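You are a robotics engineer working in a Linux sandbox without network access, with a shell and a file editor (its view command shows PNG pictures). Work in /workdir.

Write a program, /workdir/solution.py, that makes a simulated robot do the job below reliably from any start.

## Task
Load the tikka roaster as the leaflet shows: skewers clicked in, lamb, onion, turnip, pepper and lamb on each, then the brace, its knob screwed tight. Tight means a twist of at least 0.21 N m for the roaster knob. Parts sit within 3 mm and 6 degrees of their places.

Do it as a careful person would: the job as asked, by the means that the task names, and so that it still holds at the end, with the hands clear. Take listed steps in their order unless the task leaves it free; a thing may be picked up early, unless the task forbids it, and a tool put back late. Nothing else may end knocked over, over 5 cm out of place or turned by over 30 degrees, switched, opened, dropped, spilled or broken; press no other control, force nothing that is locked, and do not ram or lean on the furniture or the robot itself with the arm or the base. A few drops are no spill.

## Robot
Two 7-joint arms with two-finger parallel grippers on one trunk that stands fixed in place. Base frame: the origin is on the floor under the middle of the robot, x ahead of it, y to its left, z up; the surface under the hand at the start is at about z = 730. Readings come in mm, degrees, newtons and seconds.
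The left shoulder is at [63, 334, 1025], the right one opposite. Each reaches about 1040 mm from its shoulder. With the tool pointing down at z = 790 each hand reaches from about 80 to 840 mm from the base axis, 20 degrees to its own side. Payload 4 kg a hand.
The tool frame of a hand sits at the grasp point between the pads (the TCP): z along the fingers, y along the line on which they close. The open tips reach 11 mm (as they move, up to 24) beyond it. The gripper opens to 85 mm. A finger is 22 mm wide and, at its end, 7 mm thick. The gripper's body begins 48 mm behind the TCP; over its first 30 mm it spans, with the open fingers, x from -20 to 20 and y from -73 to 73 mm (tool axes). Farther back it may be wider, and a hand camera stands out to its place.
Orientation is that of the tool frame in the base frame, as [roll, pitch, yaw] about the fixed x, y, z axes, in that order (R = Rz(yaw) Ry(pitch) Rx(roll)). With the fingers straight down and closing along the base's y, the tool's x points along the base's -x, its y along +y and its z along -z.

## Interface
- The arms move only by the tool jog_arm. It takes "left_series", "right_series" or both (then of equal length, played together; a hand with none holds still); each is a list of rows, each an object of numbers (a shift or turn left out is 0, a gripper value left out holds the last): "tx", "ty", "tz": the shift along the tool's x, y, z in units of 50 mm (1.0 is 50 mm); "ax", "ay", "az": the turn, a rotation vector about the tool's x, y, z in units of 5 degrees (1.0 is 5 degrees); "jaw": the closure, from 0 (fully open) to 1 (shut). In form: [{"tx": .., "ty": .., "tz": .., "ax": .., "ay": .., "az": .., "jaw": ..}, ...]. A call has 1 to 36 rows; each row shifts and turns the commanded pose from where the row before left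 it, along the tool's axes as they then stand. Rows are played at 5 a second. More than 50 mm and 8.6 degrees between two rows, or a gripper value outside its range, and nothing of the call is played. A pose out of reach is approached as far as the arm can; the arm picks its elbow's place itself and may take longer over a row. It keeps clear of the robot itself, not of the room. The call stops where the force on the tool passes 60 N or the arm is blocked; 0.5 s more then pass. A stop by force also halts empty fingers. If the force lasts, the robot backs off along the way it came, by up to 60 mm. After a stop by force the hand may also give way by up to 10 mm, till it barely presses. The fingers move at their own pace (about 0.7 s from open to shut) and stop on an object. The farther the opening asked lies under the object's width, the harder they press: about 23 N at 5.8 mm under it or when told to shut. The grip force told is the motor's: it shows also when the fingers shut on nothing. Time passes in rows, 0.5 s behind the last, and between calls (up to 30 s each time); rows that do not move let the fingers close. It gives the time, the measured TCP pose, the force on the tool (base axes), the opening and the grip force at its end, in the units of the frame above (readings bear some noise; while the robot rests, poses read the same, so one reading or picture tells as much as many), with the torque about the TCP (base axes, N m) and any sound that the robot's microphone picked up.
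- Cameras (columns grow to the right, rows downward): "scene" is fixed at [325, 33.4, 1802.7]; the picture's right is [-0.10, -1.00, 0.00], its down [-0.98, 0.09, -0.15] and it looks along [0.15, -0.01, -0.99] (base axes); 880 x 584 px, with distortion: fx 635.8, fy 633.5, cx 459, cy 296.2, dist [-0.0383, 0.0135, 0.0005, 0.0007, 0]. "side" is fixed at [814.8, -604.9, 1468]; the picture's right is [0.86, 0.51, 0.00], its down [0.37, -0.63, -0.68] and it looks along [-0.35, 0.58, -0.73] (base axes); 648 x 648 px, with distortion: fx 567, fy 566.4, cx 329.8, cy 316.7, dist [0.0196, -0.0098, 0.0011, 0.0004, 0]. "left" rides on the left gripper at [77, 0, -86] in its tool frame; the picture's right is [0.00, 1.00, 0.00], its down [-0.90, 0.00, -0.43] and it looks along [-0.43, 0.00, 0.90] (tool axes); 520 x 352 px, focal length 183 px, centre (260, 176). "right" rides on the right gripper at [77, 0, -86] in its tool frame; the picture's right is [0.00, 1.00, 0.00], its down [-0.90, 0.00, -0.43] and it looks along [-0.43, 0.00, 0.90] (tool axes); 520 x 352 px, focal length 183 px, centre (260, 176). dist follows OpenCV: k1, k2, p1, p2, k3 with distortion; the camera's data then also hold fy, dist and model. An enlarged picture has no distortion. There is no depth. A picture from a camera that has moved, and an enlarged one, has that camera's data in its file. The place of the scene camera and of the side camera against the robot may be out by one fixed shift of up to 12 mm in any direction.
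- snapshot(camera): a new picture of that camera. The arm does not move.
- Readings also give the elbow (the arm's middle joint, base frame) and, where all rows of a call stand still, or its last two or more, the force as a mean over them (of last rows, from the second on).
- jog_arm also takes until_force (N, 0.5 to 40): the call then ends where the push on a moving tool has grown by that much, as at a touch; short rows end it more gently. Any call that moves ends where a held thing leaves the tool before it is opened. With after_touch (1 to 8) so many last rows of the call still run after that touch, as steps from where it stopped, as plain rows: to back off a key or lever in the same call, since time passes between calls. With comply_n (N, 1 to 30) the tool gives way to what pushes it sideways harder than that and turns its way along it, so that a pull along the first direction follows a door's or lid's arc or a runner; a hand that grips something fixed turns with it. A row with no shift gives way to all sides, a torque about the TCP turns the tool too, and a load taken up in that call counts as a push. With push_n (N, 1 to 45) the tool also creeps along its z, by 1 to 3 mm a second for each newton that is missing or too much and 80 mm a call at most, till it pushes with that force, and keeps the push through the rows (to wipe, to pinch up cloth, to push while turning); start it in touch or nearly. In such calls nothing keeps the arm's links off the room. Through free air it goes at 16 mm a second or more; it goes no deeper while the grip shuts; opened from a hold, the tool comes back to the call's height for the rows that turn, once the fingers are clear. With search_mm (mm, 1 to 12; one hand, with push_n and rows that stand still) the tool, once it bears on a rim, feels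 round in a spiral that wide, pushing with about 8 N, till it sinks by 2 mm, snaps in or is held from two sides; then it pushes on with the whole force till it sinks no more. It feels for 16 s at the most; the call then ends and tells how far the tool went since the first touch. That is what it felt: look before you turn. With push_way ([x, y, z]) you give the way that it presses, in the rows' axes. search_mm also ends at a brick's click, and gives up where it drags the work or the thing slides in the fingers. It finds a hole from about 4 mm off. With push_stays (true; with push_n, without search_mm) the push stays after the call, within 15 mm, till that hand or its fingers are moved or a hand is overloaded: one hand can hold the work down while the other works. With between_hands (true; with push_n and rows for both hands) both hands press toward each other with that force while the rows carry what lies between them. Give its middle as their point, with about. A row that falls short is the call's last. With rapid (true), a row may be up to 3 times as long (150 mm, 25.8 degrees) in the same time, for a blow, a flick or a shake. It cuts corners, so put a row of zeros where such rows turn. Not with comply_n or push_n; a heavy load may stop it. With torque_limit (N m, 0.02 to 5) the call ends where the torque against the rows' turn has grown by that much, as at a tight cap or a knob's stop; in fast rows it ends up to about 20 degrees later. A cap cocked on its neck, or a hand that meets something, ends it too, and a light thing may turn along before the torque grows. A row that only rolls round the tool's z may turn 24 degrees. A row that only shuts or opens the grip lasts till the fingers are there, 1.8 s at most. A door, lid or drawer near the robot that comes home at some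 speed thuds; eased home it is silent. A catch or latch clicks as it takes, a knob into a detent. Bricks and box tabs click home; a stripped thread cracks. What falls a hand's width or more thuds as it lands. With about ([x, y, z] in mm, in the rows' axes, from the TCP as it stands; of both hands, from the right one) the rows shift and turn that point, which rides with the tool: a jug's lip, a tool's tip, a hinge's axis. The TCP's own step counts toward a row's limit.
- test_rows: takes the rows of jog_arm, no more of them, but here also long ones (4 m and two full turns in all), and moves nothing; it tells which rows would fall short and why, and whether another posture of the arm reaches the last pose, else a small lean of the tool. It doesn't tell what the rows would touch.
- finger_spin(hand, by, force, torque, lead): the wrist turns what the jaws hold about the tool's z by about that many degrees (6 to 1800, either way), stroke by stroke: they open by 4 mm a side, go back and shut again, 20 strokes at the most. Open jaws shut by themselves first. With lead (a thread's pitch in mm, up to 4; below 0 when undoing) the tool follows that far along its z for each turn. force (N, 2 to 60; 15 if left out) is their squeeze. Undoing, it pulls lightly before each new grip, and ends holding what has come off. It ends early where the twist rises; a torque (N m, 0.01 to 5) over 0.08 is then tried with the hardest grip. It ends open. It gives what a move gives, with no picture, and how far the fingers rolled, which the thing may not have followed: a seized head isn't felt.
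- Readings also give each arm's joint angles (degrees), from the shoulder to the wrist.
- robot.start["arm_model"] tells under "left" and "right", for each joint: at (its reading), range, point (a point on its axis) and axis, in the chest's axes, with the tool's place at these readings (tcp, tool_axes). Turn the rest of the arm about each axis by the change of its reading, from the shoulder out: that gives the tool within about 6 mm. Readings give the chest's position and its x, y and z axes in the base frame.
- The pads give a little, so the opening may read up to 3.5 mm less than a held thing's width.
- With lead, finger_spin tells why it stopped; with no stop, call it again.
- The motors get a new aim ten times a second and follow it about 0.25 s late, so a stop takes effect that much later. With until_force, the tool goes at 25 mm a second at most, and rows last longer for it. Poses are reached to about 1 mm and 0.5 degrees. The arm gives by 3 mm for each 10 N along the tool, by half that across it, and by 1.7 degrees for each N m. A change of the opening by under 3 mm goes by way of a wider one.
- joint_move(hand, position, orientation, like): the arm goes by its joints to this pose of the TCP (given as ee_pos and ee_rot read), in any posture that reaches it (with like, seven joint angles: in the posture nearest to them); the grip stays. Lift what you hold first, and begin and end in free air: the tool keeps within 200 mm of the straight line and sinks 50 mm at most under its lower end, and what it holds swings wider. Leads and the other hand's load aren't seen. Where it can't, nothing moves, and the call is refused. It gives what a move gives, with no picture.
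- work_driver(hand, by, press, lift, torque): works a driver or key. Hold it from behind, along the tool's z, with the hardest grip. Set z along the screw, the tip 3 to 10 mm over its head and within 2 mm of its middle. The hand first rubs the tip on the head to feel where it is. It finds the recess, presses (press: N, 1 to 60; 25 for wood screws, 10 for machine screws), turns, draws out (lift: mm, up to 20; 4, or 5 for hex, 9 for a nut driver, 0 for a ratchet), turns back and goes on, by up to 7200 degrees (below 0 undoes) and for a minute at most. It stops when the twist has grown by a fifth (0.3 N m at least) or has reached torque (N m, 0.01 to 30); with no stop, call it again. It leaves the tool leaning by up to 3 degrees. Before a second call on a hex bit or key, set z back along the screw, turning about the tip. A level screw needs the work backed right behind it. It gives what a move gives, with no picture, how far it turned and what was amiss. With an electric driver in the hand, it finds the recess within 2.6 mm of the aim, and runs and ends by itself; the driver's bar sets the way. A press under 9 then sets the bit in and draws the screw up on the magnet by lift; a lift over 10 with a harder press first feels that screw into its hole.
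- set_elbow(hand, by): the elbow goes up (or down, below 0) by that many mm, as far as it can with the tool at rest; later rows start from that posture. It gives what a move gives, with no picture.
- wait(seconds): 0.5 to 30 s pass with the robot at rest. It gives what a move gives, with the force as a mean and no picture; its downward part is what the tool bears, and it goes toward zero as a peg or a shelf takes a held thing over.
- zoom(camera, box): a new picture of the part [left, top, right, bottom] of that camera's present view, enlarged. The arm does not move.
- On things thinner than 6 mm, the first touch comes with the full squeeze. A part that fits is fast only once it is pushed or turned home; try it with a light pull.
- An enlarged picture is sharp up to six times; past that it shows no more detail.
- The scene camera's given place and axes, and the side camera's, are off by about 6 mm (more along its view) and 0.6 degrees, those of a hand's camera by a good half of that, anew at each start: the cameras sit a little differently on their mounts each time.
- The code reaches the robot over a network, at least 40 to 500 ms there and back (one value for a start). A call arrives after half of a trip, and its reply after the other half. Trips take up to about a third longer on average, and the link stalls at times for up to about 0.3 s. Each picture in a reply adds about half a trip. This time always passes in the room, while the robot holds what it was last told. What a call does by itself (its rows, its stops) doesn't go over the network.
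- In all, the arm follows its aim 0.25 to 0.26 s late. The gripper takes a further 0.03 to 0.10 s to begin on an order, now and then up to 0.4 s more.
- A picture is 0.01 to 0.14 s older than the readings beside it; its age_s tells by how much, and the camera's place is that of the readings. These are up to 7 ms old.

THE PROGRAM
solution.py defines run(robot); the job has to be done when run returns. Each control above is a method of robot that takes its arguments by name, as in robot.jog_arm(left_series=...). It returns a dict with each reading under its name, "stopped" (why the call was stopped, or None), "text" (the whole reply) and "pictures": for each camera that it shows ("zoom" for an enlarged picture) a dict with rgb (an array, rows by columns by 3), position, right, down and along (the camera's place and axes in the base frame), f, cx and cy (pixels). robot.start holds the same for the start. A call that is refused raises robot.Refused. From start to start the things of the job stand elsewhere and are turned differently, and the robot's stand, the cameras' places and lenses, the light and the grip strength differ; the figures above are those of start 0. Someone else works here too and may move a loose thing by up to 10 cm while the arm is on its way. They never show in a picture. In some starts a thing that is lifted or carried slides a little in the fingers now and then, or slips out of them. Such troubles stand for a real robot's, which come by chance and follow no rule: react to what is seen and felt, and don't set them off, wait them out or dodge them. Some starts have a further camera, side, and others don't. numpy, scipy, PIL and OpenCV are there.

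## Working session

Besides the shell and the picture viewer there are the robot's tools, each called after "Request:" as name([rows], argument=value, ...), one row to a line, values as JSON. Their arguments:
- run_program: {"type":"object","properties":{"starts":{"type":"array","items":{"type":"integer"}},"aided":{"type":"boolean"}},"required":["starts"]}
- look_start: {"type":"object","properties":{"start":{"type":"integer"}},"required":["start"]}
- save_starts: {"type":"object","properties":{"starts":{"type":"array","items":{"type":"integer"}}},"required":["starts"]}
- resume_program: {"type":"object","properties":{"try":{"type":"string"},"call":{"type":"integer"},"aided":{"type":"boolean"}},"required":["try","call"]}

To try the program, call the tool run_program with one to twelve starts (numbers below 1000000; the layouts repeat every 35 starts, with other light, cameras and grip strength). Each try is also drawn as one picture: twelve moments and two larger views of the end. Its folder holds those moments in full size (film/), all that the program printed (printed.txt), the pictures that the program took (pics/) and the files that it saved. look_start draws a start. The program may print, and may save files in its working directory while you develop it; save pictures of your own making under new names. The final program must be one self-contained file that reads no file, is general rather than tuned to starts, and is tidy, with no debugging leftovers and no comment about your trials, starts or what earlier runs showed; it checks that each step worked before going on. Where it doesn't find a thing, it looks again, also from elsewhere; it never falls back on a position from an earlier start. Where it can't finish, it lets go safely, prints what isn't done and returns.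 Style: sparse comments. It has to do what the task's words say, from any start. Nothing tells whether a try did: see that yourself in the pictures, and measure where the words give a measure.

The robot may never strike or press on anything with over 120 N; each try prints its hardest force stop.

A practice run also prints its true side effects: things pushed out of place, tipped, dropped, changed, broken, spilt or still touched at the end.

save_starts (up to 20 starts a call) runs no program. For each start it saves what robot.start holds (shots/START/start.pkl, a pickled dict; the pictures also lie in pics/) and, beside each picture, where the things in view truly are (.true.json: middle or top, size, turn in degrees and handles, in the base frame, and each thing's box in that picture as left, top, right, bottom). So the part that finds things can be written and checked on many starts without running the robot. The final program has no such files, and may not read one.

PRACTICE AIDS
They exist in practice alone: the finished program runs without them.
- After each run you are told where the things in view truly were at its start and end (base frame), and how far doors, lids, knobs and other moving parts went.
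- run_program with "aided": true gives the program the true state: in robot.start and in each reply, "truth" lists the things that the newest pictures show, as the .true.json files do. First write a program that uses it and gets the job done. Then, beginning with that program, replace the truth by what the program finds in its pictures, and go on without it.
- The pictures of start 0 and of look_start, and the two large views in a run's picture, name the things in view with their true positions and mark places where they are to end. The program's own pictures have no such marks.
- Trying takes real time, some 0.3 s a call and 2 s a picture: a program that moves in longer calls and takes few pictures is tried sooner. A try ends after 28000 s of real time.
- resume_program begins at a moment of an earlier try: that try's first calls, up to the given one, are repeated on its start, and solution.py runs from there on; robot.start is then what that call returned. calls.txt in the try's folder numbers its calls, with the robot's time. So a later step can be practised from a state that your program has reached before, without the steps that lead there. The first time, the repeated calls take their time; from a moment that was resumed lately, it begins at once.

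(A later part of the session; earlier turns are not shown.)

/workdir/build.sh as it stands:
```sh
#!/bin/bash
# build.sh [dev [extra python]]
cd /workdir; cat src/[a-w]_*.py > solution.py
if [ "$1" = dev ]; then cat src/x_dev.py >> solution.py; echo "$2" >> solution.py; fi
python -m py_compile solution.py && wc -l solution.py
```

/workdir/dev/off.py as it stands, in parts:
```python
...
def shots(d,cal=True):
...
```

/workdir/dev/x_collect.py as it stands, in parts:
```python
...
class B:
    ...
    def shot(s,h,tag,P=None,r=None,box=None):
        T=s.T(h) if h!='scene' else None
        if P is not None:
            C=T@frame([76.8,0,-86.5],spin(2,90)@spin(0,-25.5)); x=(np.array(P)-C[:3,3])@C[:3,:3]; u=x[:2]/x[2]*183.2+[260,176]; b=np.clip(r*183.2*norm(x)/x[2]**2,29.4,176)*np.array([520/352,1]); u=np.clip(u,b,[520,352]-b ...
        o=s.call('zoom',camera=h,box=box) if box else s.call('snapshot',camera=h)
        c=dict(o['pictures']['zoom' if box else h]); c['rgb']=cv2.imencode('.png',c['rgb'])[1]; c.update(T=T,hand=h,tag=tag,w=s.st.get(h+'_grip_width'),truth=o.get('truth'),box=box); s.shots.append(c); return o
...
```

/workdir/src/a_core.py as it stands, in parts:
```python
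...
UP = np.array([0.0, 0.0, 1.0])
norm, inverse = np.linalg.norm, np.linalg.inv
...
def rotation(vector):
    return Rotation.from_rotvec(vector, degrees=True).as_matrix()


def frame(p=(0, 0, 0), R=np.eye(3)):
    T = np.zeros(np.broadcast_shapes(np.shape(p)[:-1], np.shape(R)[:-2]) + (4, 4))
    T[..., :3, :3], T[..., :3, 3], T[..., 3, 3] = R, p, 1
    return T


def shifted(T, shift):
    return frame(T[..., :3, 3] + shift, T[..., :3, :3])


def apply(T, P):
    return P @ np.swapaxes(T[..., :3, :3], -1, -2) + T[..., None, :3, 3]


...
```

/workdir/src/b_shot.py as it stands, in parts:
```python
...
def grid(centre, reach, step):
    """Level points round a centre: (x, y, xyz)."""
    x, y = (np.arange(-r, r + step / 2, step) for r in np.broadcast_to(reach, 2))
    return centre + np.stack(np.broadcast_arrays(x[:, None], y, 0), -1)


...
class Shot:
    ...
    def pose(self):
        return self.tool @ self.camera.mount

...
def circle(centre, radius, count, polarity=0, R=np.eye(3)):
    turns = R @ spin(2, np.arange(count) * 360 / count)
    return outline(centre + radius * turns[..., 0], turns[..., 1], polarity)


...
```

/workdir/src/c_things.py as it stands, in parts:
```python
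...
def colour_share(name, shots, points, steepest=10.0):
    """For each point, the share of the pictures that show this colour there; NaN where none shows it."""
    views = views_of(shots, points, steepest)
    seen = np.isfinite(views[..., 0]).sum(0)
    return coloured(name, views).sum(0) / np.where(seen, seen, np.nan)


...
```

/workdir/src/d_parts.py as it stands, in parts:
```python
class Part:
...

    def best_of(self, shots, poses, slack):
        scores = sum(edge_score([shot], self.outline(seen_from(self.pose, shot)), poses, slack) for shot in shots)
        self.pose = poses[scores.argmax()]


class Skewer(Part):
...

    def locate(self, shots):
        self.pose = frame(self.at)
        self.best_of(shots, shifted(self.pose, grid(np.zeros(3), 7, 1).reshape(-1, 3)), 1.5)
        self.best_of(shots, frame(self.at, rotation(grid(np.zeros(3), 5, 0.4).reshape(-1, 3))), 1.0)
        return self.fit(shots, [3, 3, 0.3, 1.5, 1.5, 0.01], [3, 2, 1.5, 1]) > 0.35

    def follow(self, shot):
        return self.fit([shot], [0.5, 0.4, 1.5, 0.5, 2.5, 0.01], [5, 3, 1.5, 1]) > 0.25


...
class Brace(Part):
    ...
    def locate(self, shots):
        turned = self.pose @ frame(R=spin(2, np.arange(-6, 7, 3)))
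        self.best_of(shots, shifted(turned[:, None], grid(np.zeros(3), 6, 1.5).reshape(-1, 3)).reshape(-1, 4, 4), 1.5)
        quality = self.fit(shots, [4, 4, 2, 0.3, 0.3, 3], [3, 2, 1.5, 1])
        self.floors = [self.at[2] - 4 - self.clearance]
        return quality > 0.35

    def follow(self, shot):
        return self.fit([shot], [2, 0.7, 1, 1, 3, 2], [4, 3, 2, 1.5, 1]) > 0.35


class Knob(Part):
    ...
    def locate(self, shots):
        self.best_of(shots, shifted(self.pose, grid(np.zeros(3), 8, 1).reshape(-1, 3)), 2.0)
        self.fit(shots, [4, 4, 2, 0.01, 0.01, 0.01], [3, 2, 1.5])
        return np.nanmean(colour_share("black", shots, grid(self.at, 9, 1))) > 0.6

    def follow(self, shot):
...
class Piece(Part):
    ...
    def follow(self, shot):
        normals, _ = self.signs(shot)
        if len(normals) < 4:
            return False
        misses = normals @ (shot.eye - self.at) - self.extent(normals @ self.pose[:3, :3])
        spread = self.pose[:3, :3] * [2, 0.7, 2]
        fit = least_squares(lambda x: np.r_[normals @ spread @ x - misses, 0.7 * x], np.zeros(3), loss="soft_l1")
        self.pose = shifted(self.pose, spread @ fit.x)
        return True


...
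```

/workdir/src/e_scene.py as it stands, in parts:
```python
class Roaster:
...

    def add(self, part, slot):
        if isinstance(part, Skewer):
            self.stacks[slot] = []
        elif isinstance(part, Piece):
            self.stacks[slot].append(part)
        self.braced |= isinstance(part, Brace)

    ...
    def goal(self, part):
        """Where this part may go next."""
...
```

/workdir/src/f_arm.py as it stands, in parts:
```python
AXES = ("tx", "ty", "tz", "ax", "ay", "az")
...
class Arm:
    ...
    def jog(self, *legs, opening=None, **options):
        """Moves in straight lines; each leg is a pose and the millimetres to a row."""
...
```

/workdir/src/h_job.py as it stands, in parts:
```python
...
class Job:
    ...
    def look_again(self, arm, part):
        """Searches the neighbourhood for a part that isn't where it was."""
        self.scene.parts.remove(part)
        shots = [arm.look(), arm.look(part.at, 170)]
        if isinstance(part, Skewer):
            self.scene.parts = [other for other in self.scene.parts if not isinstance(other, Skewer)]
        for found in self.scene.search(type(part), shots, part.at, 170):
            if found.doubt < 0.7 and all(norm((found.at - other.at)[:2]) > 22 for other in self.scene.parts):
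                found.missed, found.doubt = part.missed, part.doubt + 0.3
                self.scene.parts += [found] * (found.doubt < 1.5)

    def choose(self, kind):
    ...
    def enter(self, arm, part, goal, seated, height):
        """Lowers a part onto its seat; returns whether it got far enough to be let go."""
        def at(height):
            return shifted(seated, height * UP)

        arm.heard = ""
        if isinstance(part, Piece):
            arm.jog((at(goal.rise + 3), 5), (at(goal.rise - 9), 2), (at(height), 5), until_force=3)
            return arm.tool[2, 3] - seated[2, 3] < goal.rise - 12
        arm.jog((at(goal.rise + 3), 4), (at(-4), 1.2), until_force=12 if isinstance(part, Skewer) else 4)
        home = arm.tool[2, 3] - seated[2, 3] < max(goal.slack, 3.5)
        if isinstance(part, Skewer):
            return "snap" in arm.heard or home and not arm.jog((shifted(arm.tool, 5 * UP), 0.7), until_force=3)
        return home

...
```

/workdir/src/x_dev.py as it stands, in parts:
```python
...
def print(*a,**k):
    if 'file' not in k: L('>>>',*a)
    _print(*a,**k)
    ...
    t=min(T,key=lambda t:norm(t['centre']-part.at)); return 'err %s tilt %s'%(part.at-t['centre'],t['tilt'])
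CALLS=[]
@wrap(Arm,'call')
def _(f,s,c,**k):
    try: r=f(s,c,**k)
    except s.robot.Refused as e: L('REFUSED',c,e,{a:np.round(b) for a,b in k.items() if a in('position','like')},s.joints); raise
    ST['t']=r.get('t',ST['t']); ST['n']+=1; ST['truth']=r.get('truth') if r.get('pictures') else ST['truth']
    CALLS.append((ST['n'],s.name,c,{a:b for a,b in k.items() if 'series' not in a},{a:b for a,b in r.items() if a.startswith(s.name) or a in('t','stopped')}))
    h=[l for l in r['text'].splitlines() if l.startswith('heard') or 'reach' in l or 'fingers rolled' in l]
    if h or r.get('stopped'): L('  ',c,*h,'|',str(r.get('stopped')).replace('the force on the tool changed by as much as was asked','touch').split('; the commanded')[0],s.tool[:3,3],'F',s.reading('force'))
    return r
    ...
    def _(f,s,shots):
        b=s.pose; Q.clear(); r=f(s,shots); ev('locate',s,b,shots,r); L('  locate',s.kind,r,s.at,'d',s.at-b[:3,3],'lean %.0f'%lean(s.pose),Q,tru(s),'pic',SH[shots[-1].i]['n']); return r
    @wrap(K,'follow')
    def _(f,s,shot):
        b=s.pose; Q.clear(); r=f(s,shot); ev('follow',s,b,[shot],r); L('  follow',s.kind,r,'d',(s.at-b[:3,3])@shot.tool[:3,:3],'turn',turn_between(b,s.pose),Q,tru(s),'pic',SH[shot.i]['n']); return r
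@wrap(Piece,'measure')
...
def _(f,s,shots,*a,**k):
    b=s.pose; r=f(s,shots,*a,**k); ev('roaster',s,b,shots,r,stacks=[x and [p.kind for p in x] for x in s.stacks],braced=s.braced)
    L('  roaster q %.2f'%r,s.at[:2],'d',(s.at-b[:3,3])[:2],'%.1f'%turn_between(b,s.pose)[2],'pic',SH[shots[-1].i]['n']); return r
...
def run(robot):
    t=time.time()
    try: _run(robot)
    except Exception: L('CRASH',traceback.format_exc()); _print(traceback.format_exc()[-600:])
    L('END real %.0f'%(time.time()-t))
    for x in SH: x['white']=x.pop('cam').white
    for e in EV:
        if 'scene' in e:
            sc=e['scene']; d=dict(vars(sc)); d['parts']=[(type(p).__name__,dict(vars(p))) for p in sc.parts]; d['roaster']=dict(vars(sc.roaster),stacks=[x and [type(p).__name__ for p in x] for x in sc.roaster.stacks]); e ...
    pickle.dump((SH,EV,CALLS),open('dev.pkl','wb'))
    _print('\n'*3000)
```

```bash
cd /workdir; grep -rhoa "; the commanded[^|]*" runs/00*/printed.txt | cut -c1-160 | sort | uniq -c | sort -rn | head -5
python - <<'E'
import re
def sub(f,a,b,n=1):
    s=open(f).read(); assert s.count(a)>=1,(f,a); open(f,'w').write(s.replace(a,b))
x='src/x_dev.py'
sub(x,"[x and [p.kind for p in x] for x in s.stacks]","stk(s)")
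sub(x,"CALLS=[]\n","""CALLS=[]; CMD={}
def stk(s): return [None if x is None else [p.kind for p in x] for x in s.stacks]
""")
sub(x,"""    CALLS.append((ST['n'],s.name,c,{a:b for a,b in k.items() if 'series' not in a},""","""    if c=='joint_move': CMD[s.name]=frame(k['position'],Rotation.from_euler('xyz',k['orientation'],degrees=True).as_matrix())
    if c=='jog_arm':
        for row in k[s.name+'_series']:
            v=np.array([row.get(a,0) for a in AXES]); CMD[s.name]=CMD.get(s.name,s.tool)@frame(v[:3]*50,rotation(v[3:]*5))
    if r.get('stopped') or c=='finger_spin': CMD[s.name]=s.tool
    CALLS.append((ST['n'],s.name,c,dict(k,cmd=CMD.get(s.name),tool=s.tool,text=r['text'] if r.get('stopped') or c=='finger_spin' else None),""")
sub(x,"SH[shots[-1].i]['n']","shots[-1].i")
sub(x,"SH[shot.i]['n']","shot.i")
sub(x,"stacks=[x and [type(p).__name__ for p in x] for x in sc.roaster.stacks]","stacks=stk(sc.roaster)")
d='src/d_parts.py'
sub(d,'''    def best_of(self, shots, poses, slack):''','''    def shows(self, shot):
        """Whether the picture shows the part at its pose."""
        return type(self)(self.pose).fit([shot], [1, 1, 1, 0.5, 0.5, 0.5], [2, 1.5]) > 0.35

    def best_of(self, shots, poses, slack):''')
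sub(d,'''        return np.nanmean(colour_share("black", shots, grid(self.at, 9, 1))) > 0.6
''','''        return all(self.shows(shot) for shot in shots)

    def shows(self, shot):
        inner, outer = (colour_share("black", [shot], circle(self.at, radius, 36)[:, :3]) for radius in (10, 24))
        return np.nanmean(inner) > 0.6 and np.nanmean(outer) < 0.6
''')
sub(d,'''    def locate(self, shots):
        if len(self.signs''','''    def shows(self, shot):
        ring = np.vstack([circle(self.height / 2 * UP, radius, 24)[:, :3] for radius in (8, 10, 12)])
        return np.nanmean(colour_share(self.kind, [shot], apply(self.pose, ring))) > 0.4

    def locate(self, shots):
        if len(self.signs''')
sub(d,"[3, 2, 1.5, 1]) > 0.35\n\n    def follow(self, shot):\n        return self.fit([shot], [0.5","[3, 2, 1.5, 1]) > 0.35 and self.shows(shots[-1])\n\n    def follow(self, shot):\n        return self.fit([shot], [0.5")
sub(d,"        return quality > 0.35\n","        return quality > 0.35 and self.shows(shots[-1])\n")
e='src/e_scene.py'
s=open(e).read()
a=s.index("        if isinstance(part, Piece):\n            ring"); b=s.index("    def add(self")
open(e,'w').write(s[:a]+"        return type(part)(self.pose @ seat).shows(shot)\n\n"+s[b:])
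h='src/h_job.py'
sub(h,"""            if found.doubt < 0.7 and all(norm((found.at - other.at)[:2]) > 22 for other in self.scene.parts):
                found.missed, found.doubt = part.missed, part.doubt + 0.3
                self.scene.parts += [found] * (found.doubt < 1.5)
""","""            new = all(norm((found.at - other.at)[:2]) > 22 for other in self.scene.parts)
            if new and found.doubt < 0.7 and part.doubt < 1.2:
                found.missed, found.doubt = part.missed, part.doubt + 0.3
                self.scene.parts.append(found)
""")
sub(h,"""            arm.jog((at(goal.rise + 3), 5), (at(goal.rise - 9), 2), (at(height), 5), until_force=3)
""","""            if arm.jog((at(goal.rise + 3), 5), (at(goal.rise - 16), 2), until_force=3.5):
                arm.jog((at(height), 5), until_force=6)
""")
sub(d,"""        spread = self.pose[:3, :3] * [2, 0.7, 2]
        fit = least_squares(lambda x: np.r_[normals @ spread @ x - misses, 0.7 * x], np.zeros(3), loss="soft_l1")
        self.pose = shifted(self.pose, spread @ fit.x)""","""        spread = self.pose[:3, :3] * [2, 0.7, 1]
        fit = least_squares(lambda x: np.r_[normals @ spread @ x[:3] + x[3] - misses, 0.7 * x], np.zeros(4), loss="soft_l1")
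        self.pose = shifted(self.pose, spread @ fit.x[:3])""")
E
./build.sh dev
```

```text
      1 ; the commanded pose now lies on the row's line, as far along as the tool got ['heard: snap', "stopped in row 15 (right hand): the force on the tool changed by 
      1 ; the commanded pose now lies on the row's line, as far along as the tool got ["stopped in row 4 (right hand): the force on the tool changed by as much as was a
1778 solution.py
```

Request:
run_program(starts=[3,7,8,10,13,16,18,21,24,25,26,29], aided=true)

```text
start 3: the program ran to its end; ended at 1352 s after 934 calls; force stops 0; side effects: none; picture: runs/017_start3/film.png
truly, at the start (base frame, mm): roaster base middle [557.0, 74.0, 815.0], turned -93.0 degrees; pierced lamb piece middle [580.0, 357.0, 752.0], turned -140.0 degrees; pierced lamb piece middle [675.0, 434.0, 743.0], turned 80.0 degrees; pierced lamb piece middle [340.0, 348.0, 743.0], turned 127.0 degrees; pierced onion piece middle [654.0, -103.0, 747.0], turned -26.0 degrees; pierced onion piece middle [643.0, -172.0, 747.0], turned 153.0 degrees; pierced onion piece middle [536.0, -267.0, 744.0], turned 177.0 degrees; pierced turnip piece middle [364.0, -202.0, 740.0], turned -57.0 degrees; pierced turnip piece middle [343.0, -87.0, 740.0], turned 81.0 degrees; pierced turnip piece middle [700.0, 129.0, 740.0], turned -78.0 degrees; pierced pepper piece middle [349.0, 80.0, 737.0], turned 176.0 degrees; pierced pepper piece middle [505.0, -154.0, 746.0], turned -88.0 degrees; pierced pepper piece middle [413.0, -14.0, 737.0], turned -10.0 degrees; pierced lamb piece middle [407.0, 243.0, 743.0], turned 64.0 degrees; pierced lamb piece middle [646.0, 310.0, 743.0], turned -169.0 degrees; pierced lamb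 piece middle [402.0, 182.0, 743.0], turned 170.0 degrees
truly, at the end (base frame, mm): roaster base middle [557.0, 74.0, 815.0], turned -93.0 degrees; pierced lamb piece middle [586.0, 121.0, 855.0], turned -170.0 degrees; pierced lamb piece middle [501.0, 78.0, 777.0], turned 27.0 degrees; pierced lamb piece middle [583.0, 24.0, 777.0], turned 44.0 degrees; pierced onion piece middle [582.0, 23.0, 798.0], turned 42.0 degrees; pierced onion piece middle [588.0, 121.0, 798.0], turned -149.0 degrees; pierced onion piece middle [501.0, 77.0, 798.0], turned -86.0 degrees; pierced turnip piece middle [588.0, 121.0, 816.0], turned -94.0 degrees; pierced turnip piece middle [583.0, 23.0, 816.0], turned 11.0 degrees; pierced turnip piece middle [502.0, 77.0, 816.0], turned -62.0 degrees; pierced pepper piece middle [587.0, 120.0, 834.0], turned -109.0 degrees; pierced pepper piece middle [582.0, 24.0, 834.0], turned -87.0 degrees; pierced pepper piece middle [501.0, 77.0, 834.0], turned 26.0 degrees; pierced lamb piece middle [582.0, 24.0, 855.0], turned 62.0 degrees; pierced lamb piece middle [547.0, 123.0, 751.0], turned -140.0 degrees; pierced lamb piece middle [589.0, 121.0, 777.0], turned 136.0 degrees

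start 7: the program ran to its end; ended at 522 s after 288 calls; force stops 0; side effects: none; picture: runs/017_start7/film.png
truly, at the start (base frame, mm): roaster base middle [570.0, 80.0, 815.0], turned -90.0 degrees; pierced lamb piece middle [737.0, 125.0, 743.0], turned -163.0 degrees; pierced lamb piece middle [572.0, 218.0, 752.0], turned -1.0 degrees; pierced lamb piece middle [654.0, 439.0, 743.0], turned -156.0 degrees; pierced onion piece middle [428.0, -246.0, 738.0], turned -84.0 degrees; pierced onion piece middle [537.0, -295.0, 738.0], turned 12.0 degrees; pierced onion piece middle [573.0, -213.0, 747.0], turned -28.0 degrees; pierced turnip piece middle [341.0, 72.0, 740.0], turned 7.0 degrees; pierced turnip piece middle [683.0, -293.0, 740.0], turned -85.0 degrees; pierced turnip piece middle [557.0, -91.0, 749.0], turned 166.0 degrees; pierced pepper piece middle [431.0, -56.0, 737.0], turned 111.0 degrees; pierced pepper piece middle [769.0, -285.0, 737.0], turned 15.0 degrees; pierced pepper piece middle [708.0, 64.0, 737.0], turned 13.0 degrees; pierced lamb piece middle [385.0, 259.0, 743.0], turned -53.0 degrees; pierced lamb piece middle [595.0, 281.0, 752.0], turned 77.0 degrees; pierced lamb piece middle [309.0, 272.0, 743.0], turned -164.0 degrees
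truly, at the end (base frame, mm): roaster base middle [570.0, 80.0, 815.0], turned -90.0 degrees; pierced lamb piece middle [737.0, 125.0, 743.0], turned -163.0 degrees; pierced lamb piece middle [572.0, 218.0, 752.0], turned -1.0 degrees; pierced lamb piece middle [654.0, 439.0, 743.0], turned -156.0 degrees; pierced onion piece middle [428.0, -246.0, 738.0], turned -84.0 degrees; pierced onion piece middle [537.0, -295.0, 738.0], turned 12.0 degrees; pierced onion piece middle [573.0, -213.0, 747.0], turned -28.0 degrees; pierced turnip piece middle [341.0, 72.0, 740.0], turned 7.0 degrees; pierced turnip piece middle [683.0, -293.0, 740.0], turned -85.0 degrees; pierced turnip piece middle [557.0, -91.0, 749.0], turned 166.0 degrees; pierced pepper piece middle [431.0, -56.0, 737.0], turned 111.0 degrees; pierced pepper piece middle [769.0, -285.0, 737.0], turned 15.0 degrees; pierced pepper piece middle [708.0, 64.0, 737.0], turned 13.0 degrees; pierced lamb piece middle [385.0, 259.0, 743.0], turned -53.0 degrees; pierced lamb piece middle [595.0, 281.0, 752.0], turned 77.0 degrees; pierced lamb piece middle [309.0, 272.0, 743.0], turned -164.0 degrees

start 8: the program ran to its end; ended at 446 s after 271 calls; force stops 0; side effects: none; picture: runs/017_start8/film.png
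truly, at the start (base frame, mm): roaster base middle [570.0, 88.0, 815.0], turned -89.0 degrees; pierced lamb piece middle [653.0, 244.0, 743.0], turned 61.0 degrees; pierced lamb piece middle [494.0, 430.0, 752.0], turned -58.0 degrees; pierced lamb piece middle [496.0, 307.0, 752.0], turned 154.0 degrees; pierced onion piece middle [845.0, -267.0, 738.0], turned -19.0 degrees; pierced onion piece middle [626.0, -222.0, 747.0], turned -106.0 degrees; pierced onion piece middle [508.0, -106.0, 747.0], turned 174.0 degrees; pierced turnip piece middle [748.0, -273.0, 740.0], turned 85.0 degrees; pierced turnip piece middle [707.0, 44.0, 740.0], turned 20.0 degrees; pierced turnip piece middle [528.0, -263.0, 749.0], turned -86.0 degrees; pierced pepper piece middle [410.0, -67.0, 737.0], turned 99.0 degrees; pierced pepper piece middle [429.0, 9.0, 737.0], turned -50.0 degrees; pierced pepper piece middle [416.0, -145.0, 737.0], turned 170.0 degrees; pierced lamb piece middle [409.0, 175.0, 743.0], turned -117.0 degrees; pierced lamb piece middle [707.0, 433.0, 743.0], turned 165.0 degrees; pierced lamb piece middle [333.0, 185.0, 743.0], turned 160.0 degrees
truly, at the end (base frame, mm): roaster base middle [570.0, 88.0, 815.0], turned -89.0 degrees; pierced lamb piece middle [597.0, 138.0, 777.0], turned 33.0 degrees; pierced lamb piece middle [494.0, 430.0, 752.0], turned -58.0 degrees; pierced lamb piece middle [598.0, 40.0, 777.0], turned 168.0 degrees; pierced onion piece middle [845.0, -267.0, 738.0], turned -19.0 degrees; pierced onion piece middle [626.0, -222.0, 747.0], turned -106.0 degrees; pierced onion piece middle [508.0, -106.0, 747.0], turned 174.0 degrees; pierced turnip piece middle [748.0, -273.0, 740.0], turned 85.0 degrees; pierced turnip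 piece middle [707.0, 44.0, 740.0], turned 20.0 degrees; pierced turnip piece middle [528.0, -263.0, 749.0], turned -86.0 degrees; pierced pepper piece middle [410.0, -67.0, 737.0], turned 99.0 degrees; pierced pepper piece middle [429.0, 9.0, 737.0], turned -50.0 degrees; pierced pepper piece middle [416.0, -145.0, 737.0], turned 170.0 degrees; pierced lamb piece middle [409.0, 175.0, 743.0], turned -117.0 degrees; pierced lamb piece middle [513.0, 87.0, 777.0], turned 107.0 degrees; pierced lamb piece middle [333.0, 185.0, 743.0], turned 160.0 degrees

start 10: the program ran to its end; ended at 424 s after 227 calls; force stops 0; side effects: none; picture: runs/017_start10/film.png
truly, at the start (base frame, mm): roaster base middle [579.0, 131.0, 815.0], turned -89.0 degrees; pierced lamb piece middle [895.0, 315.0, 743.0], turned 138.0 degrees; pierced lamb piece middle [397.0, 318.0, 743.0], turned 87.0 degrees; pierced lamb piece middle [487.0, 325.0, 752.0], turned 163.0 degrees; pierced onion piece middle [367.0, -39.0, 738.0], turned -38.0 degrees; pierced onion piece middle [859.0, -217.0, 738.0], turned -121.0 degrees; pierced onion piece middle [492.0, -69.0, 747.0], turned -144.0 degrees; pierced turnip piece middle [632.0, -154.0, 749.0], turned -141.0 degrees; pierced turnip piece middle [740.0, -219.0, 740.0], turned 115.0 degrees; pierced turnip piece middle [713.0, 129.0, 740.0], turned -75.0 degrees; pierced pepper piece middle [302.0, -69.0, 737.0], turned -176.0 degrees; pierced pepper piece middle [387.0, 115.0, 737.0], turned -44.0 degrees; pierced pepper piece middle [731.0, 67.0, 737.0], turned 10.0 degrees; pierced lamb piece middle [644.0, 316.0, 743.0], turned 142.0 degrees; pierced lamb piece middle [677.0, 485.0, 743.0], turned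 -78.0 degrees; pierced lamb piece middle [636.0, 416.0, 743.0], turned -42.0 degrees
truly, at the end (base frame, mm): roaster base middle [579.0, 131.0, 815.0], turned -89.0 degrees; pierced lamb piece middle [895.0, 315.0, 743.0], turned 138.0 degrees; pierced lamb piece middle [397.0, 318.0, 743.0], turned 87.0 degrees; pierced lamb piece middle [487.0, 325.0, 752.0], turned 163.0 degrees; pierced onion piece middle [367.0, -39.0, 738.0], turned -38.0 degrees; pierced onion piece middle [859.0, -217.0, 738.0], turned -121.0 degrees; pierced onion piece middle [492.0, -69.0, 747.0], turned -144.0 degrees; pierced turnip piece middle [632.0, -154.0, 749.0], turned -141.0 degrees; pierced turnip piece middle [740.0, -219.0, 740.0], turned 115.0 degrees; pierced turnip piece middle [713.0, 129.0, 740.0], turned -75.0 degrees; pierced pepper piece middle [302.0, -69.0, 737.0], turned -176.0 degrees; pierced pepper piece middle [387.0, 115.0, 737.0], turned -44.0 degrees; pierced pepper piece middle [731.0, 67.0, 737.0], turned 10.0 degrees; pierced lamb piece middle [644.0, 316.0, 743.0], turned 142.0 degrees; pierced lamb piece middle [677.0, 485.0, 743.0], turned -78.0 degrees; pierced lamb piece middle [636.0, 416.0, 743.0], turned -42.0 degrees

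start 13: the program ran to its end; ended at 1436 s after 927 calls; force stops 0; side effects: none; picture: runs/017_start13/film.png
truly, at the start (base frame, mm): roaster base middle [570.0, 80.0, 815.0], turned -90.0 degrees; pierced lamb piece middle [817.0, 340.0, 743.0], turned -140.0 degrees; pierced lamb piece middle [705.0, 425.0, 743.0], turned 14.0 degrees; pierced lamb piece middle [530.0, 272.0, 752.0], turned -85.0 degrees; pierced onion piece middle [335.0, 5.0, 738.0], turned -132.0 degrees; pierced onion piece middle [514.0, -152.0, 747.0], turned 95.0 degrees; pierced onion piece middle [561.0, -301.0, 738.0], turned 117.0 degrees; pierced turnip piece middle [708.0, 77.0, 740.0], turned 127.0 degrees; pierced turnip piece middle [536.0, -54.0, 749.0], turned -147.0 degrees; pierced turnip piece middle [727.0, 141.0, 740.0], turned 0.0 degrees; pierced pepper piece middle [374.0, -134.0, 737.0], turned -129.0 degrees; pierced pepper piece middle [718.0, 15.0, 737.0], turned -25.0 degrees; pierced pepper piece middle [401.0, 177.0, 737.0], turned -13.0 degrees; pierced lamb piece middle [377.0, 423.0, 743.0], turned 109.0 degrees; pierced lamb piece middle [519.0, 330.0, 752.0], turned -26.0 degrees; pierced lamb piece middle [442.0, 438.0, 743.0], turned -104.0 degrees
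truly, at the end (base frame, mm): roaster base middle [570.0, 80.0, 815.0], turned -90.0 degrees; pierced lamb piece middle [599.0, 31.0, 855.0], turned -148.0 degrees; pierced lamb piece middle [597.0, 130.0, 777.0], turned -164.0 degrees; pierced lamb piece middle [515.0, 80.0, 855.0], turned -147.0 degrees; pierced onion piece middle [514.0, 81.0, 798.0], turned -75.0 degrees; pierced onion piece middle [598.0, 129.0, 798.0], turned 106.0 degrees; pierced onion piece middle [598.0, 31.0, 798.0], turned -135.0 degrees; pierced turnip piece middle [514.0, 80.0, 816.0], turned 133.0 degrees; pierced turnip piece middle [599.0, 129.0, 816.0], turned -132.0 degrees; pierced turnip piece middle [598.0, 33.0, 816.0], turned 45.0 degrees; pierced pepper piece middle [514.0, 81.0, 834.0], turned 163.0 degrees; pierced pepper piece middle [599.0, 129.0, 834.0], turned -15.0 degrees; pierced pepper piece middle [598.0, 31.0, 834.0], turned -32.0 degrees; pierced lamb piece middle [599.0, 128.0, 855.0], turned 31.0 degrees; pierced lamb piece middle [598.0, 32.0, 777.0], turned -15.0 degrees; pierced lamb piece middle [513.0, 79.0, 777.0], turned -164.0 degrees

start 16: the program ran to its end; ended at 1787 s after 1323 calls; force stops 0; side effects: none; picture: runs/017_start16/film.png
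truly, at the start (base frame, mm): roaster base middle [587.0, 73.0, 815.0], turned -95.0 degrees; pierced lamb piece middle [639.0, 226.0, 743.0], turned 0.0 degrees; pierced lamb piece middle [348.0, 276.0, 743.0], turned 1.0 degrees; pierced lamb piece middle [336.0, 97.0, 743.0], turned 1.0 degrees; pierced onion piece middle [352.0, -286.0, 738.0], turned -105.0 degrees; pierced onion piece middle [525.0, -163.0, 747.0], turned 79.0 degrees; pierced onion piece middle [395.0, 151.0, 738.0], turned 153.0 degrees; pierced turnip piece middle [500.0, -297.0, 740.0], turned -57.0 degrees; pierced turnip piece middle [731.0, 61.0, 740.0], turned -68.0 degrees; pierced turnip piece middle [566.0, -234.0, 749.0], turned 178.0 degrees; pierced pepper piece middle [297.0, -70.0, 737.0], turned -176.0 degrees; pierced pepper piece middle [397.0, 36.0, 737.0], turned -166.0 degrees; pierced pepper piece middle [497.0, -87.0, 746.0], turned -11.0 degrees; pierced lamb piece middle [615.0, 327.0, 752.0], turned -79.0 degrees; pierced lamb piece middle [479.0, 293.0, 752.0], turned -137.0 degrees; pierced lamb piece middle [553.0, 450.0, 743.0], turned -53.0 degrees
truly, at the end (base frame, mm): roaster base middle [587.0, 73.0, 815.0], turned -95.0 degrees; pierced lamb piece middle [620.0, 120.0, 777.0], turned -7.0 degrees; pierced lamb piece middle [348.0, 276.0, 743.0], turned 1.0 degrees; pierced lamb piece middle [336.0, 97.0, 743.0], turned 1.0 degrees; pierced onion piece middle [620.0, 120.0, 798.0], turned -80.0 degrees; pierced onion piece middle [531.0, 79.0, 798.0], turned 99.0 degrees; pierced onion piece middle [611.0, 22.0, 798.0], turned -167.0 degrees; pierced turnip piece middle [386.0, -147.0, 740.0], turned -59.0 degrees; pierced turnip piece middle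 [731.0, 61.0, 740.0], turned -68.0 degrees; pierced turnip piece middle [610.0, 22.0, 816.0], turned -172.0 degrees; pierced pepper piece middle [297.0, -70.0, 737.0], turned -176.0 degrees; pierced pepper piece middle [397.0, 36.0, 737.0], turned -166.0 degrees; pierced pepper piece middle [497.0, -87.0, 746.0], turned -11.0 degrees; pierced lamb piece middle [615.0, 327.0, 752.0], turned -79.0 degrees; pierced lamb piece middle [610.0, 22.0, 777.0], turned -108.0 degrees; pierced lamb piece middle [531.0, 77.0, 777.0], turned -159.0 degrees

start 18: the program ran to its end; ended at 3549 s after 2207 calls; force stops 0; side effects: none; picture: runs/017_start18/film.png
truly, at the start (base frame, mm): roaster base middle [584.0, 81.0, 815.0], turned 90.0 degrees; pierced lamb piece middle [735.0, 188.0, 743.0], turned -139.0 degrees; pierced lamb piece middle [382.0, 341.0, 743.0], turned 133.0 degrees; pierced lamb piece middle [707.0, 403.0, 743.0], turned 66.0 degrees; pierced onion piece middle [513.0, -244.0, 747.0], turned -145.0 degrees; pierced onion piece middle [338.0, 13.0, 738.0], turned 127.0 degrees; pierced onion piece middle [737.0, -49.0, 738.0], turned 164.0 degrees; pierced turnip piece middle [639.0, -128.0, 749.0], turned -144.0 degrees; pierced turnip piece middle [584.0, -247.0, 749.0], turned -104.0 degrees; pierced turnip piece middle [371.0, 79.0, 740.0], turned 149.0 degrees; pierced pepper piece middle [421.0, -10.0, 737.0], turned 24.0 degrees; pierced pepper piece middle [368.0, -145.0, 737.0], turned -92.0 degrees; pierced pepper piece middle [741.0, 85.0, 737.0], turned -118.0 degrees; pierced lamb piece middle [550.0, 363.0, 752.0], turned -9.0 degrees; pierced lamb piece middle [395.0, 196.0, 743.0], turned -164.0 degrees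; pierced lamb piece middle [636.0, 325.0, 752.0], turned -68.0 degrees
truly, at the end (base frame, mm): roaster base middle [584.0, 81.0, 815.0], turned 90.0 degrees; pierced lamb piece middle [557.0, 33.0, 777.0], turned -149.0 degrees; pierced lamb piece middle [382.0, 341.0, 743.0], turned 133.0 degrees; pierced lamb piece middle [556.0, 130.0, 777.0], turned 14.0 degrees; pierced onion piece middle [556.0, 33.0, 798.0], turned -75.0 degrees; pierced onion piece middle [641.0, 82.0, 798.0], turned 135.0 degrees; pierced onion piece middle [556.0, 130.0, 798.0], turned -158.0 degrees; pierced turnip piece middle [409.0, 107.0, 740.0], turned -150.0 degrees; pierced turnip piece middle [557.0, 131.0, 816.0], turned 11.0 degrees; pierced turnip piece middle [556.0, 34.0, 816.0], turned 82.0 degrees; pierced pepper piece middle [421.0, -10.0, 737.0], turned 24.0 degrees; pierced pepper piece middle [368.0, -145.0, 737.0], turned -92.0 degrees; pierced pepper piece middle [741.0, 85.0, 737.0], turned -118.0 degrees; pierced lamb piece middle [641.0, 81.0, 777.0], turned -69.0 degrees; pierced lamb piece middle [395.0, 196.0, 743.0], turned -164.0 degrees; pierced lamb piece middle [636.0, 325.0, 752.0], turned -68.0 degrees

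start 21: the program ran to its end; ended at 833 s after 579 calls; force stops 0; side effects: none; picture: runs/017_start21/film.png
truly, at the start (base frame, mm): roaster base middle [561.0, 73.0, 815.0], turned -91.0 degrees; pierced lamb piece middle [612.0, 242.0, 752.0], turned -167.0 degrees; pierced lamb piece middle [715.0, 410.0, 743.0], turned -39.0 degrees; pierced lamb piece middle [814.0, 359.0, 743.0], turned -59.0 degrees; pierced onion piece middle [711.0, 2.0, 738.0], turned 144.0 degrees; pierced onion piece middle [610.0, -189.0, 747.0], turned -12.0 degrees; pierced onion piece middle [543.0, -303.0, 738.0], turned 10.0 degrees; pierced turnip piece middle [620.0, -92.0, 749.0], turned -132.0 degrees; pierced turnip piece middle [339.0, -64.0, 740.0], turned -67.0 degrees; pierced turnip piece middle [385.0, 50.0, 740.0], turned -136.0 degrees; pierced pepper piece middle [402.0, -67.0, 737.0], turned -77.0 degrees; pierced pepper piece middle [403.0, 125.0, 737.0], turned 17.0 degrees; pierced pepper piece middle [497.0, -87.0, 746.0], turned -11.0 degrees; pierced lamb piece middle [426.0, -8.0, 743.0], turned 82.0 degrees; pierced lamb piece middle [362.0, 239.0, 743.0], turned 135.0 degrees; pierced lamb piece middle [485.0, 436.0, 743.0], turned 4.0 degrees
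truly, at the end (base frame, mm): roaster base middle [561.0, 73.0, 815.0], turned -91.0 degrees; pierced lamb piece middle [612.0, 242.0, 752.0], turned -167.0 degrees; pierced lamb piece middle [590.0, 24.0, 777.0], turned -46.0 degrees; pierced lamb piece middle [589.0, 122.0, 777.0], turned -167.0 degrees; pierced onion piece middle [505.0, 73.0, 798.0], turned 161.0 degrees; pierced onion piece middle [590.0, 120.0, 798.0], turned 28.0 degrees; pierced onion piece middle [589.0, 24.0, 798.0], turned 80.0 degrees; pierced turnip piece middle [504.0, 73.0, 816.0], turned -124.0 degrees; pierced turnip piece middle [589.0, 23.0, 816.0], turned -168.0 degrees; pierced turnip piece middle [590.0, 122.0, 816.0], turned 177.0 degrees; pierced pepper piece middle [589.0, 24.0, 834.0], turned -104.0 degrees; pierced pepper piece middle [505.0, 74.0, 834.0], turned -31.0 degrees; pierced pepper piece middle [589.0, 121.0, 834.0], turned -18.0 degrees; pierced lamb piece middle [591.0, 121.0, 855.0], turned 55.0 degrees; pierced lamb piece middle [340.0, 0.0, 743.0], turned 135.0 degrees; pierced lamb piece middle [505.0, 73.0, 777.0], turned -64.0 degrees

start 24: the program ran to its end; ended at 1987 s after 1419 calls; force stops 0; side effects: none; picture: runs/017_start24/film.png
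truly, at the start (base frame, mm): roaster base middle [571.0, 72.0, 815.0], turned -85.0 degrees; pierced lamb piece middle [502.0, 236.0, 752.0], turned -24.0 degrees; pierced lamb piece middle [611.0, 355.0, 752.0], turned 36.0 degrees; pierced lamb piece middle [371.0, 124.0, 743.0], turned 57.0 degrees; pierced onion piece middle [535.0, -235.0, 747.0], turned 98.0 degrees; pierced onion piece middle [594.0, -162.0, 747.0], turned -178.0 degrees; pierced onion piece middle [627.0, -72.0, 747.0], turned 180.0 degrees; pierced turnip piece middle [654.0, -276.0, 740.0], turned -89.0 degrees; pierced turnip piece middle [386.0, -69.0, 740.0], turned 103.0 degrees; pierced turnip piece middle [740.0, 85.0, 740.0], turned -10.0 degrees; pierced pepper piece middle [561.0, -298.0, 737.0], turned -56.0 degrees; pierced pepper piece middle [399.0, -250.0, 737.0], turned 148.0 degrees; pierced pepper piece middle [375.0, 29.0, 737.0], turned -39.0 degrees; pierced lamb piece middle [598.0, 442.0, 743.0], turned 105.0 degrees; pierced lamb piece middle [301.0, 324.0, 743.0], turned -55.0 degrees; pierced lamb piece middle [383.0, 314.0, 743.0], turned 86.0 degrees
truly, at the end (base frame, mm): roaster base middle [571.0, 72.0, 815.0], turned -85.0 degrees; pierced lamb piece middle [595.0, 122.0, 777.0], turned -70.0 degrees; pierced lamb piece middle [603.0, 26.0, 777.0], turned 44.0 degrees; pierced lamb piece middle [371.0, 124.0, 743.0], turned 57.0 degrees; pierced onion piece middle [595.0, 122.0, 798.0], turned 124.0 degrees; pierced onion piece middle [516.0, 68.0, 798.0], turned -160.0 degrees; pierced onion piece middle [604.0, 26.0, 798.0], turned -175.0 degrees; pierced turnip piece middle [604.0, 27.0, 816.0], turned -70.0 degrees; pierced turnip piece middle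 [515.0, 68.0, 816.0], turned 81.0 degrees; pierced turnip piece middle [595.0, 124.0, 816.0], turned 67.0 degrees; pierced pepper piece middle [603.0, 25.0, 834.0], turned -72.0 degrees; pierced pepper piece middle [595.0, 124.0, 834.0], turned 79.0 degrees; pierced pepper piece middle [515.0, 67.0, 834.0], turned -98.0 degrees; pierced lamb piece middle [514.0, 67.0, 777.0], turned 34.0 degrees; pierced lamb piece middle [301.0, 324.0, 743.0], turned -55.0 degrees; pierced lamb piece middle [594.0, 122.0, 855.0], turned 77.0 degrees

start 25: the program ran to its end; ended at 356 s after 207 calls; force stops 0; side effects: none; picture: runs/017_start25/film.png
truly, at the start (base frame, mm): roaster base middle [569.0, 79.0, 815.0], turned -87.0 degrees; pierced lamb piece middle [537.0, 392.0, 752.0], turned -26.0 degrees; pierced lamb piece middle [431.0, 287.0, 752.0], turned -31.0 degrees; pierced lamb piece middle [368.0, 27.0, 743.0], turned 30.0 degrees; pierced onion piece middle [776.0, -271.0, 738.0], turned 66.0 degrees; pierced onion piece middle [497.0, -166.0, 747.0], turned -170.0 degrees; pierced onion piece middle [317.0, -168.0, 738.0], turned -114.0 degrees; pierced turnip piece middle [494.0, -308.0, 740.0], turned -9.0 degrees; pierced turnip piece middle [734.0, 20.0, 740.0], turned -9.0 degrees; pierced turnip piece middle [545.0, -112.0, 749.0], turned -54.0 degrees; pierced pepper piece middle [415.0, 100.0, 737.0], turned -166.0 degrees; pierced pepper piece middle [410.0, -40.0, 737.0], turned 108.0 degrees; pierced pepper piece middle [297.0, -88.0, 737.0], turned -120.0 degrees; pierced lamb piece middle [626.0, 235.0, 743.0], turned -77.0 degrees; pierced lamb piece middle [700.0, 421.0, 743.0], turned -101.0 degrees; pierced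 lamb piece middle [881.0, 290.0, 743.0], turned -92.0 degrees
truly, at the end (base frame, mm): roaster base middle [569.0, 79.0, 815.0], turned -87.0 degrees; pierced lamb piece middle [537.0, 392.0, 752.0], turned -26.0 degrees; pierced lamb piece middle [431.0, 287.0, 752.0], turned -31.0 degrees; pierced lamb piece middle [368.0, 27.0, 743.0], turned 30.0 degrees; pierced onion piece middle [776.0, -271.0, 738.0], turned 66.0 degrees; pierced onion piece middle [497.0, -166.0, 747.0], turned -170.0 degrees; pierced onion piece middle [317.0, -168.0, 738.0], turned -114.0 degrees; pierced turnip piece middle [494.0, -308.0, 740.0], turned -9.0 degrees; pierced turnip piece middle [734.0, 20.0, 740.0], turned -9.0 degrees; pierced turnip piece middle [545.0, -112.0, 749.0], turned -54.0 degrees; pierced pepper piece middle [415.0, 100.0, 737.0], turned -166.0 degrees; pierced pepper piece middle [410.0, -40.0, 737.0], turned 108.0 degrees; pierced pepper piece middle [297.0, -88.0, 737.0], turned -120.0 degrees; pierced lamb piece middle [626.0, 235.0, 743.0], turned -77.0 degrees; pierced lamb piece middle [600.0, 31.0, 777.0], turned -131.0 degrees; pierced lamb piece middle [881.0, 290.0, 743.0], turned -92.0 degrees

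start 26: the program ran to its end; ended at 662 s after 366 calls; force stops 0; side effects: none; picture: runs/017_start26/film.png
truly, at the start (base frame, mm): roaster base middle [545.0, 83.0, 815.0], turned 84.0 degrees; pierced lamb piece middle [732.0, 444.0, 743.0], turned -56.0 degrees; pierced lamb piece middle [309.0, 172.0, 743.0], turned -73.0 degrees; pierced lamb piece middle [510.0, 243.0, 752.0], turned 168.0 degrees; pierced onion piece middle [378.0, -5.0, 738.0], turned -3.0 degrees; pierced onion piece middle [711.0, 109.0, 738.0], turned 87.0 degrees; pierced onion piece middle [389.0, -85.0, 738.0], turned -44.0 degrees; pierced turnip piece middle [880.0, -254.0, 740.0], turned -108.0 degrees; pierced turnip piece middle [385.0, 60.0, 740.0], turned 24.0 degrees; pierced turnip piece middle [705.0, -10.0, 740.0], turned 15.0 degrees; pierced pepper piece middle [497.0, -223.0, 746.0], turned 176.0 degrees; pierced pepper piece middle [555.0, -297.0, 737.0], turned 69.0 degrees; pierced pepper piece middle [407.0, -163.0, 737.0], turned -76.0 degrees; pierced lamb piece middle [573.0, 443.0, 743.0], turned -177.0 degrees; pierced lamb piece middle [577.0, 300.0, 752.0], turned 83.0 degrees; pierced lamb piece middle [331.0, 305.0, 743.0], turned -46.0 degrees
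truly, at the end (base frame, mm): roaster base middle [545.0, 83.0, 815.0], turned 84.0 degrees; pierced lamb piece middle [522.0, 133.0, 777.0], turned -142.0 degrees; pierced lamb piece middle [309.0, 172.0, 743.0], turned -73.0 degrees; pierced lamb piece middle [600.0, 78.0, 777.0], turned 159.0 degrees; pierced onion piece middle [601.0, 77.0, 798.0], turned -19.0 degrees; pierced onion piece middle [512.0, 38.0, 798.0], turned 75.0 degrees; pierced onion piece middle [522.0, 135.0, 798.0], turned -21.0 degrees; pierced turnip piece middle [880.0, -254.0, 740.0], turned -108.0 degrees; pierced turnip piece middle [385.0, 60.0, 740.0], turned 24.0 degrees; pierced turnip piece middle [705.0, -10.0, 740.0], turned 15.0 degrees; pierced pepper piece middle [497.0, -223.0, 746.0], turned 176.0 degrees; pierced pepper piece middle [555.0, -297.0, 737.0], turned 69.0 degrees; pierced pepper piece middle [407.0, -163.0, 737.0], turned -76.0 degrees; pierced lamb piece middle [512.0, 38.0, 777.0], turned 127.0 degrees; pierced lamb piece middle [577.0, 300.0, 752.0], turned 83.0 degrees; pierced lamb piece middle [331.0, 305.0, 743.0], turned -46.0 degrees

start 29: the program ran to its end; ended at 26 s after 14 calls; force stops 0; side effects: none; picture: runs/017_start29/film.png
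truly, at the start (base frame, mm): roaster base middle [566.0, 75.0, 815.0], turned -89.0 degrees; pierced lamb piece middle [565.0, 357.0, 752.0], turned 11.0 degrees; pierced lamb piece middle [508.0, 293.0, 752.0], turned -166.0 degrees; pierced lamb piece middle [848.0, 331.0, 743.0], turned 155.0 degrees; pierced onion piece middle [387.0, -280.0, 738.0], turned 91.0 degrees; pierced onion piece middle [346.0, -59.0, 738.0], turned -141.0 degrees; pierced onion piece middle [709.0, 42.0, 738.0], turned -84.0 degrees; pierced turnip piece middle [516.0, -58.0, 749.0], turned -106.0 degrees; pierced turnip piece middle [422.0, -22.0, 740.0], turned 0.0 degrees; pierced turnip piece middle [412.0, -74.0, 740.0], turned 1.0 degrees; pierced pepper piece middle [755.0, -270.0, 737.0], turned 102.0 degrees; pierced pepper piece middle [558.0, -293.0, 737.0], turned -47.0 degrees; pierced pepper piece middle [359.0, 62.0, 737.0], turned -96.0 degrees; pierced lamb piece middle [416.0, 339.0, 743.0], turned 23.0 degrees; pierced lamb piece middle [722.0, 429.0, 743.0], turned 34.0 degrees; pierced lamb piece middle [363.0, 186.0, 743.0], turned 158.0 degrees
truly, at the end (base frame, mm): roaster base middle [566.0, 75.0, 815.0], turned -89.0 degrees; pierced lamb piece middle [565.0, 357.0, 752.0], turned 11.0 degrees; pierced lamb piece middle [508.0, 293.0, 752.0], turned -166.0 degrees; pierced lamb piece middle [848.0, 331.0, 743.0], turned 155.0 degrees; pierced onion piece middle [387.0, -280.0, 738.0], turned 91.0 degrees; pierced onion piece middle [346.0, -59.0, 738.0], turned -141.0 degrees; pierced onion piece middle [709.0, 42.0, 738.0], turned -84.0 degrees; pierced turnip piece middle [516.0, -58.0, 749.0], turned -106.0 degrees; pierced turnip piece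 middle [422.0, -22.0, 740.0], turned 0.0 degrees; pierced turnip piece middle [412.0, -74.0, 740.0], turned 1.0 degrees; pierced pepper piece middle [755.0, -270.0, 737.0], turned 102.0 degrees; pierced pepper piece middle [558.0, -293.0, 737.0], turned -47.0 degrees; pierced pepper piece middle [359.0, 62.0, 737.0], turned -96.0 degrees; pierced lamb piece middle [416.0, 339.0, 743.0], turned 23.0 degrees; pierced lamb piece middle [722.0, 429.0, 743.0], turned 34.0 degrees; pierced lamb piece middle [363.0, 186.0, 743.0], turned 158.0 degrees
```

```bash
cd /workdir; cat > dev/sum.py <<'E'
import sys,glob,re
for d in sorted(glob.glob('/workdir/runs/%s_*'%sys.argv[1]),key=lambda d:int(d.split('start')[1])):
    L=open(d+'/log.txt').read().splitlines(); out=[]; last=None
    for l in L:
        m=None
        if '>>>' in l: m=l.split('>>>')[1].strip().replace('Trying again: ','').replace('the ','').replace('The ','')
        elif 'CRASH' in l: m='CRASH '+L[-3][:120]
        elif 'REFUSED' in l: m='REF'
        elif 'PUTDOWN' in l: m='PD'
        elif 'SURVEY' in l and not l.startswith('   0.0'): m='SURV'
        elif 'thud' in l: m='thud'
        if m:
            m=m[:60].rstrip('.')
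            seen=[o for o in out[-4:] if o[1]==m]
            if seen: seen[0][2]+=1
            else: out.append([l.split()[0].split('.')[0],m,1])
    n=int(sys.argv[2]) if len(sys.argv)>2 else 14
    print(d.split('start')[1],'['+L[-1].split()[0]+']:','; '.join('%s %s%s'%(t,m,' x%d'%c if c>1 else '') for t,m,c in (out if len(out)<=n else out[:n-3]+[['','...',1]]+out[-3:])))
E
python dev/sum.py 017
```

```text
3 [1352.2]: 410 onion didn't go in; looking again x2; 812 lamb left fingers; 813 thud; 897 SURV x5; 940 lamb isn't where it was seen x4; 964 REF x4; 977 left arm found no way x2; 1115 there is no safe grip on lamb; 1120 SURV x5; 1205 lamb isn't where it was seen x4; 1345 Stopped: next lamb couldn't be fitted; 1352 Not done: lamb, brace, knob
7 [521.5]: 220 skewer didn't go in; looking again x6; 310 skewer couldn't be fitted from this grip; 310 PD; 335 skewer isn't where it was seen; 335 SURV x4; 500 Stopped: no skewer was found; 521 Not done: skewer, lamb, lamb, lamb, onion, onion, onion, tur
8 [446.1]: 229 REF; 377 right hand didn't get where it was sent x11; 439 Stopped: next onion couldn't be fitted; 446 Not done: onion, onion, onion, turnip, turnip, turnip, peppe
10 [424.3]: 213 right hand didn't get where it was sent; 213 PD; 233 skewer isn't where it was seen; 233 SURV x4; 404 Stopped: no skewer was found; 424 Not done: skewer, lamb, lamb, lamb, onion, onion, onion, tur
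13 [1436.1]: 535 turnip didn't go in; looking again x5; 1000 knob didn't go in; looking again x18; 1048 knob couldn't be fitted from this grip x3; 1048 PD x3; 1436 roaster is loaded and its knob is tight
16 [1786.5]: 215 skewer didn't go in; looking again; 644 turnip didn't go in; looking again x66; 702 turnip couldn't be fitted from this grip x11; 702 PD x11; 1761 Stopped: next turnip couldn't be fitted; 1786 Not done: turnip, turnip, pepper, pepper, pepper, lamb, lamb
18 [3548.7]: 445 left arm was stopped on its way; 445 PD x21; 734 turnip didn't go in; looking again x126; 803 turnip couldn't be fitted from this grip x20; 3525 Stopped: next turnip couldn't be fitted; 3548 Not done: turnip, pepper, pepper, pepper, lamb, lamb, lamb, 
21 [833.5]: 521 turnip didn't go in; looking again; 792 right hand didn't get where it was sent x11; 800 PD x3; 808 Stopped: next lamb couldn't be fitted; 810 While standing back: right hand didn't get where it was sent; 833 Not done: lamb, lamb, brace, knob
24 [1979.3]: 320 lamb didn't go in; looking again; 564 turnip didn't go in; looking again x56; 689 turnip couldn't be fitted from this grip x8; 689 PD x9; 1838 REF x24; 1850 right arm found no way x12; 1895 right hand didn't get where it was sent x3; 1977 left hand didn't get where it was sent; 1979 Stopped: next lamb couldn't be fitted; 1979 REF x2; 1979 While standing back: right arm found no way; 1979 Not done: lamb, lamb, brace, knob
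25 [355.4]: 304 REF x22; 315 left arm found no way x11; 351 Stopped: next lamb couldn't be fitted; 355 Not done: lamb, lamb, onion, onion, onion, turnip, turnip, t
26 [661.6]: 334 REF; 592 right hand didn't get where it was sent x11; 654 Stopped: next turnip couldn't be fitted; 661 Not done: turnip, turnip, turnip, pepper, pepper, pepper, la
29 [25.6]: 22 Stopped: left arm was stopped on its way; 25 While standing back: left arm was stopped on its way; 25 Not done: skewer, skewer, skewer, lamb, lamb, lamb, onion, o
```

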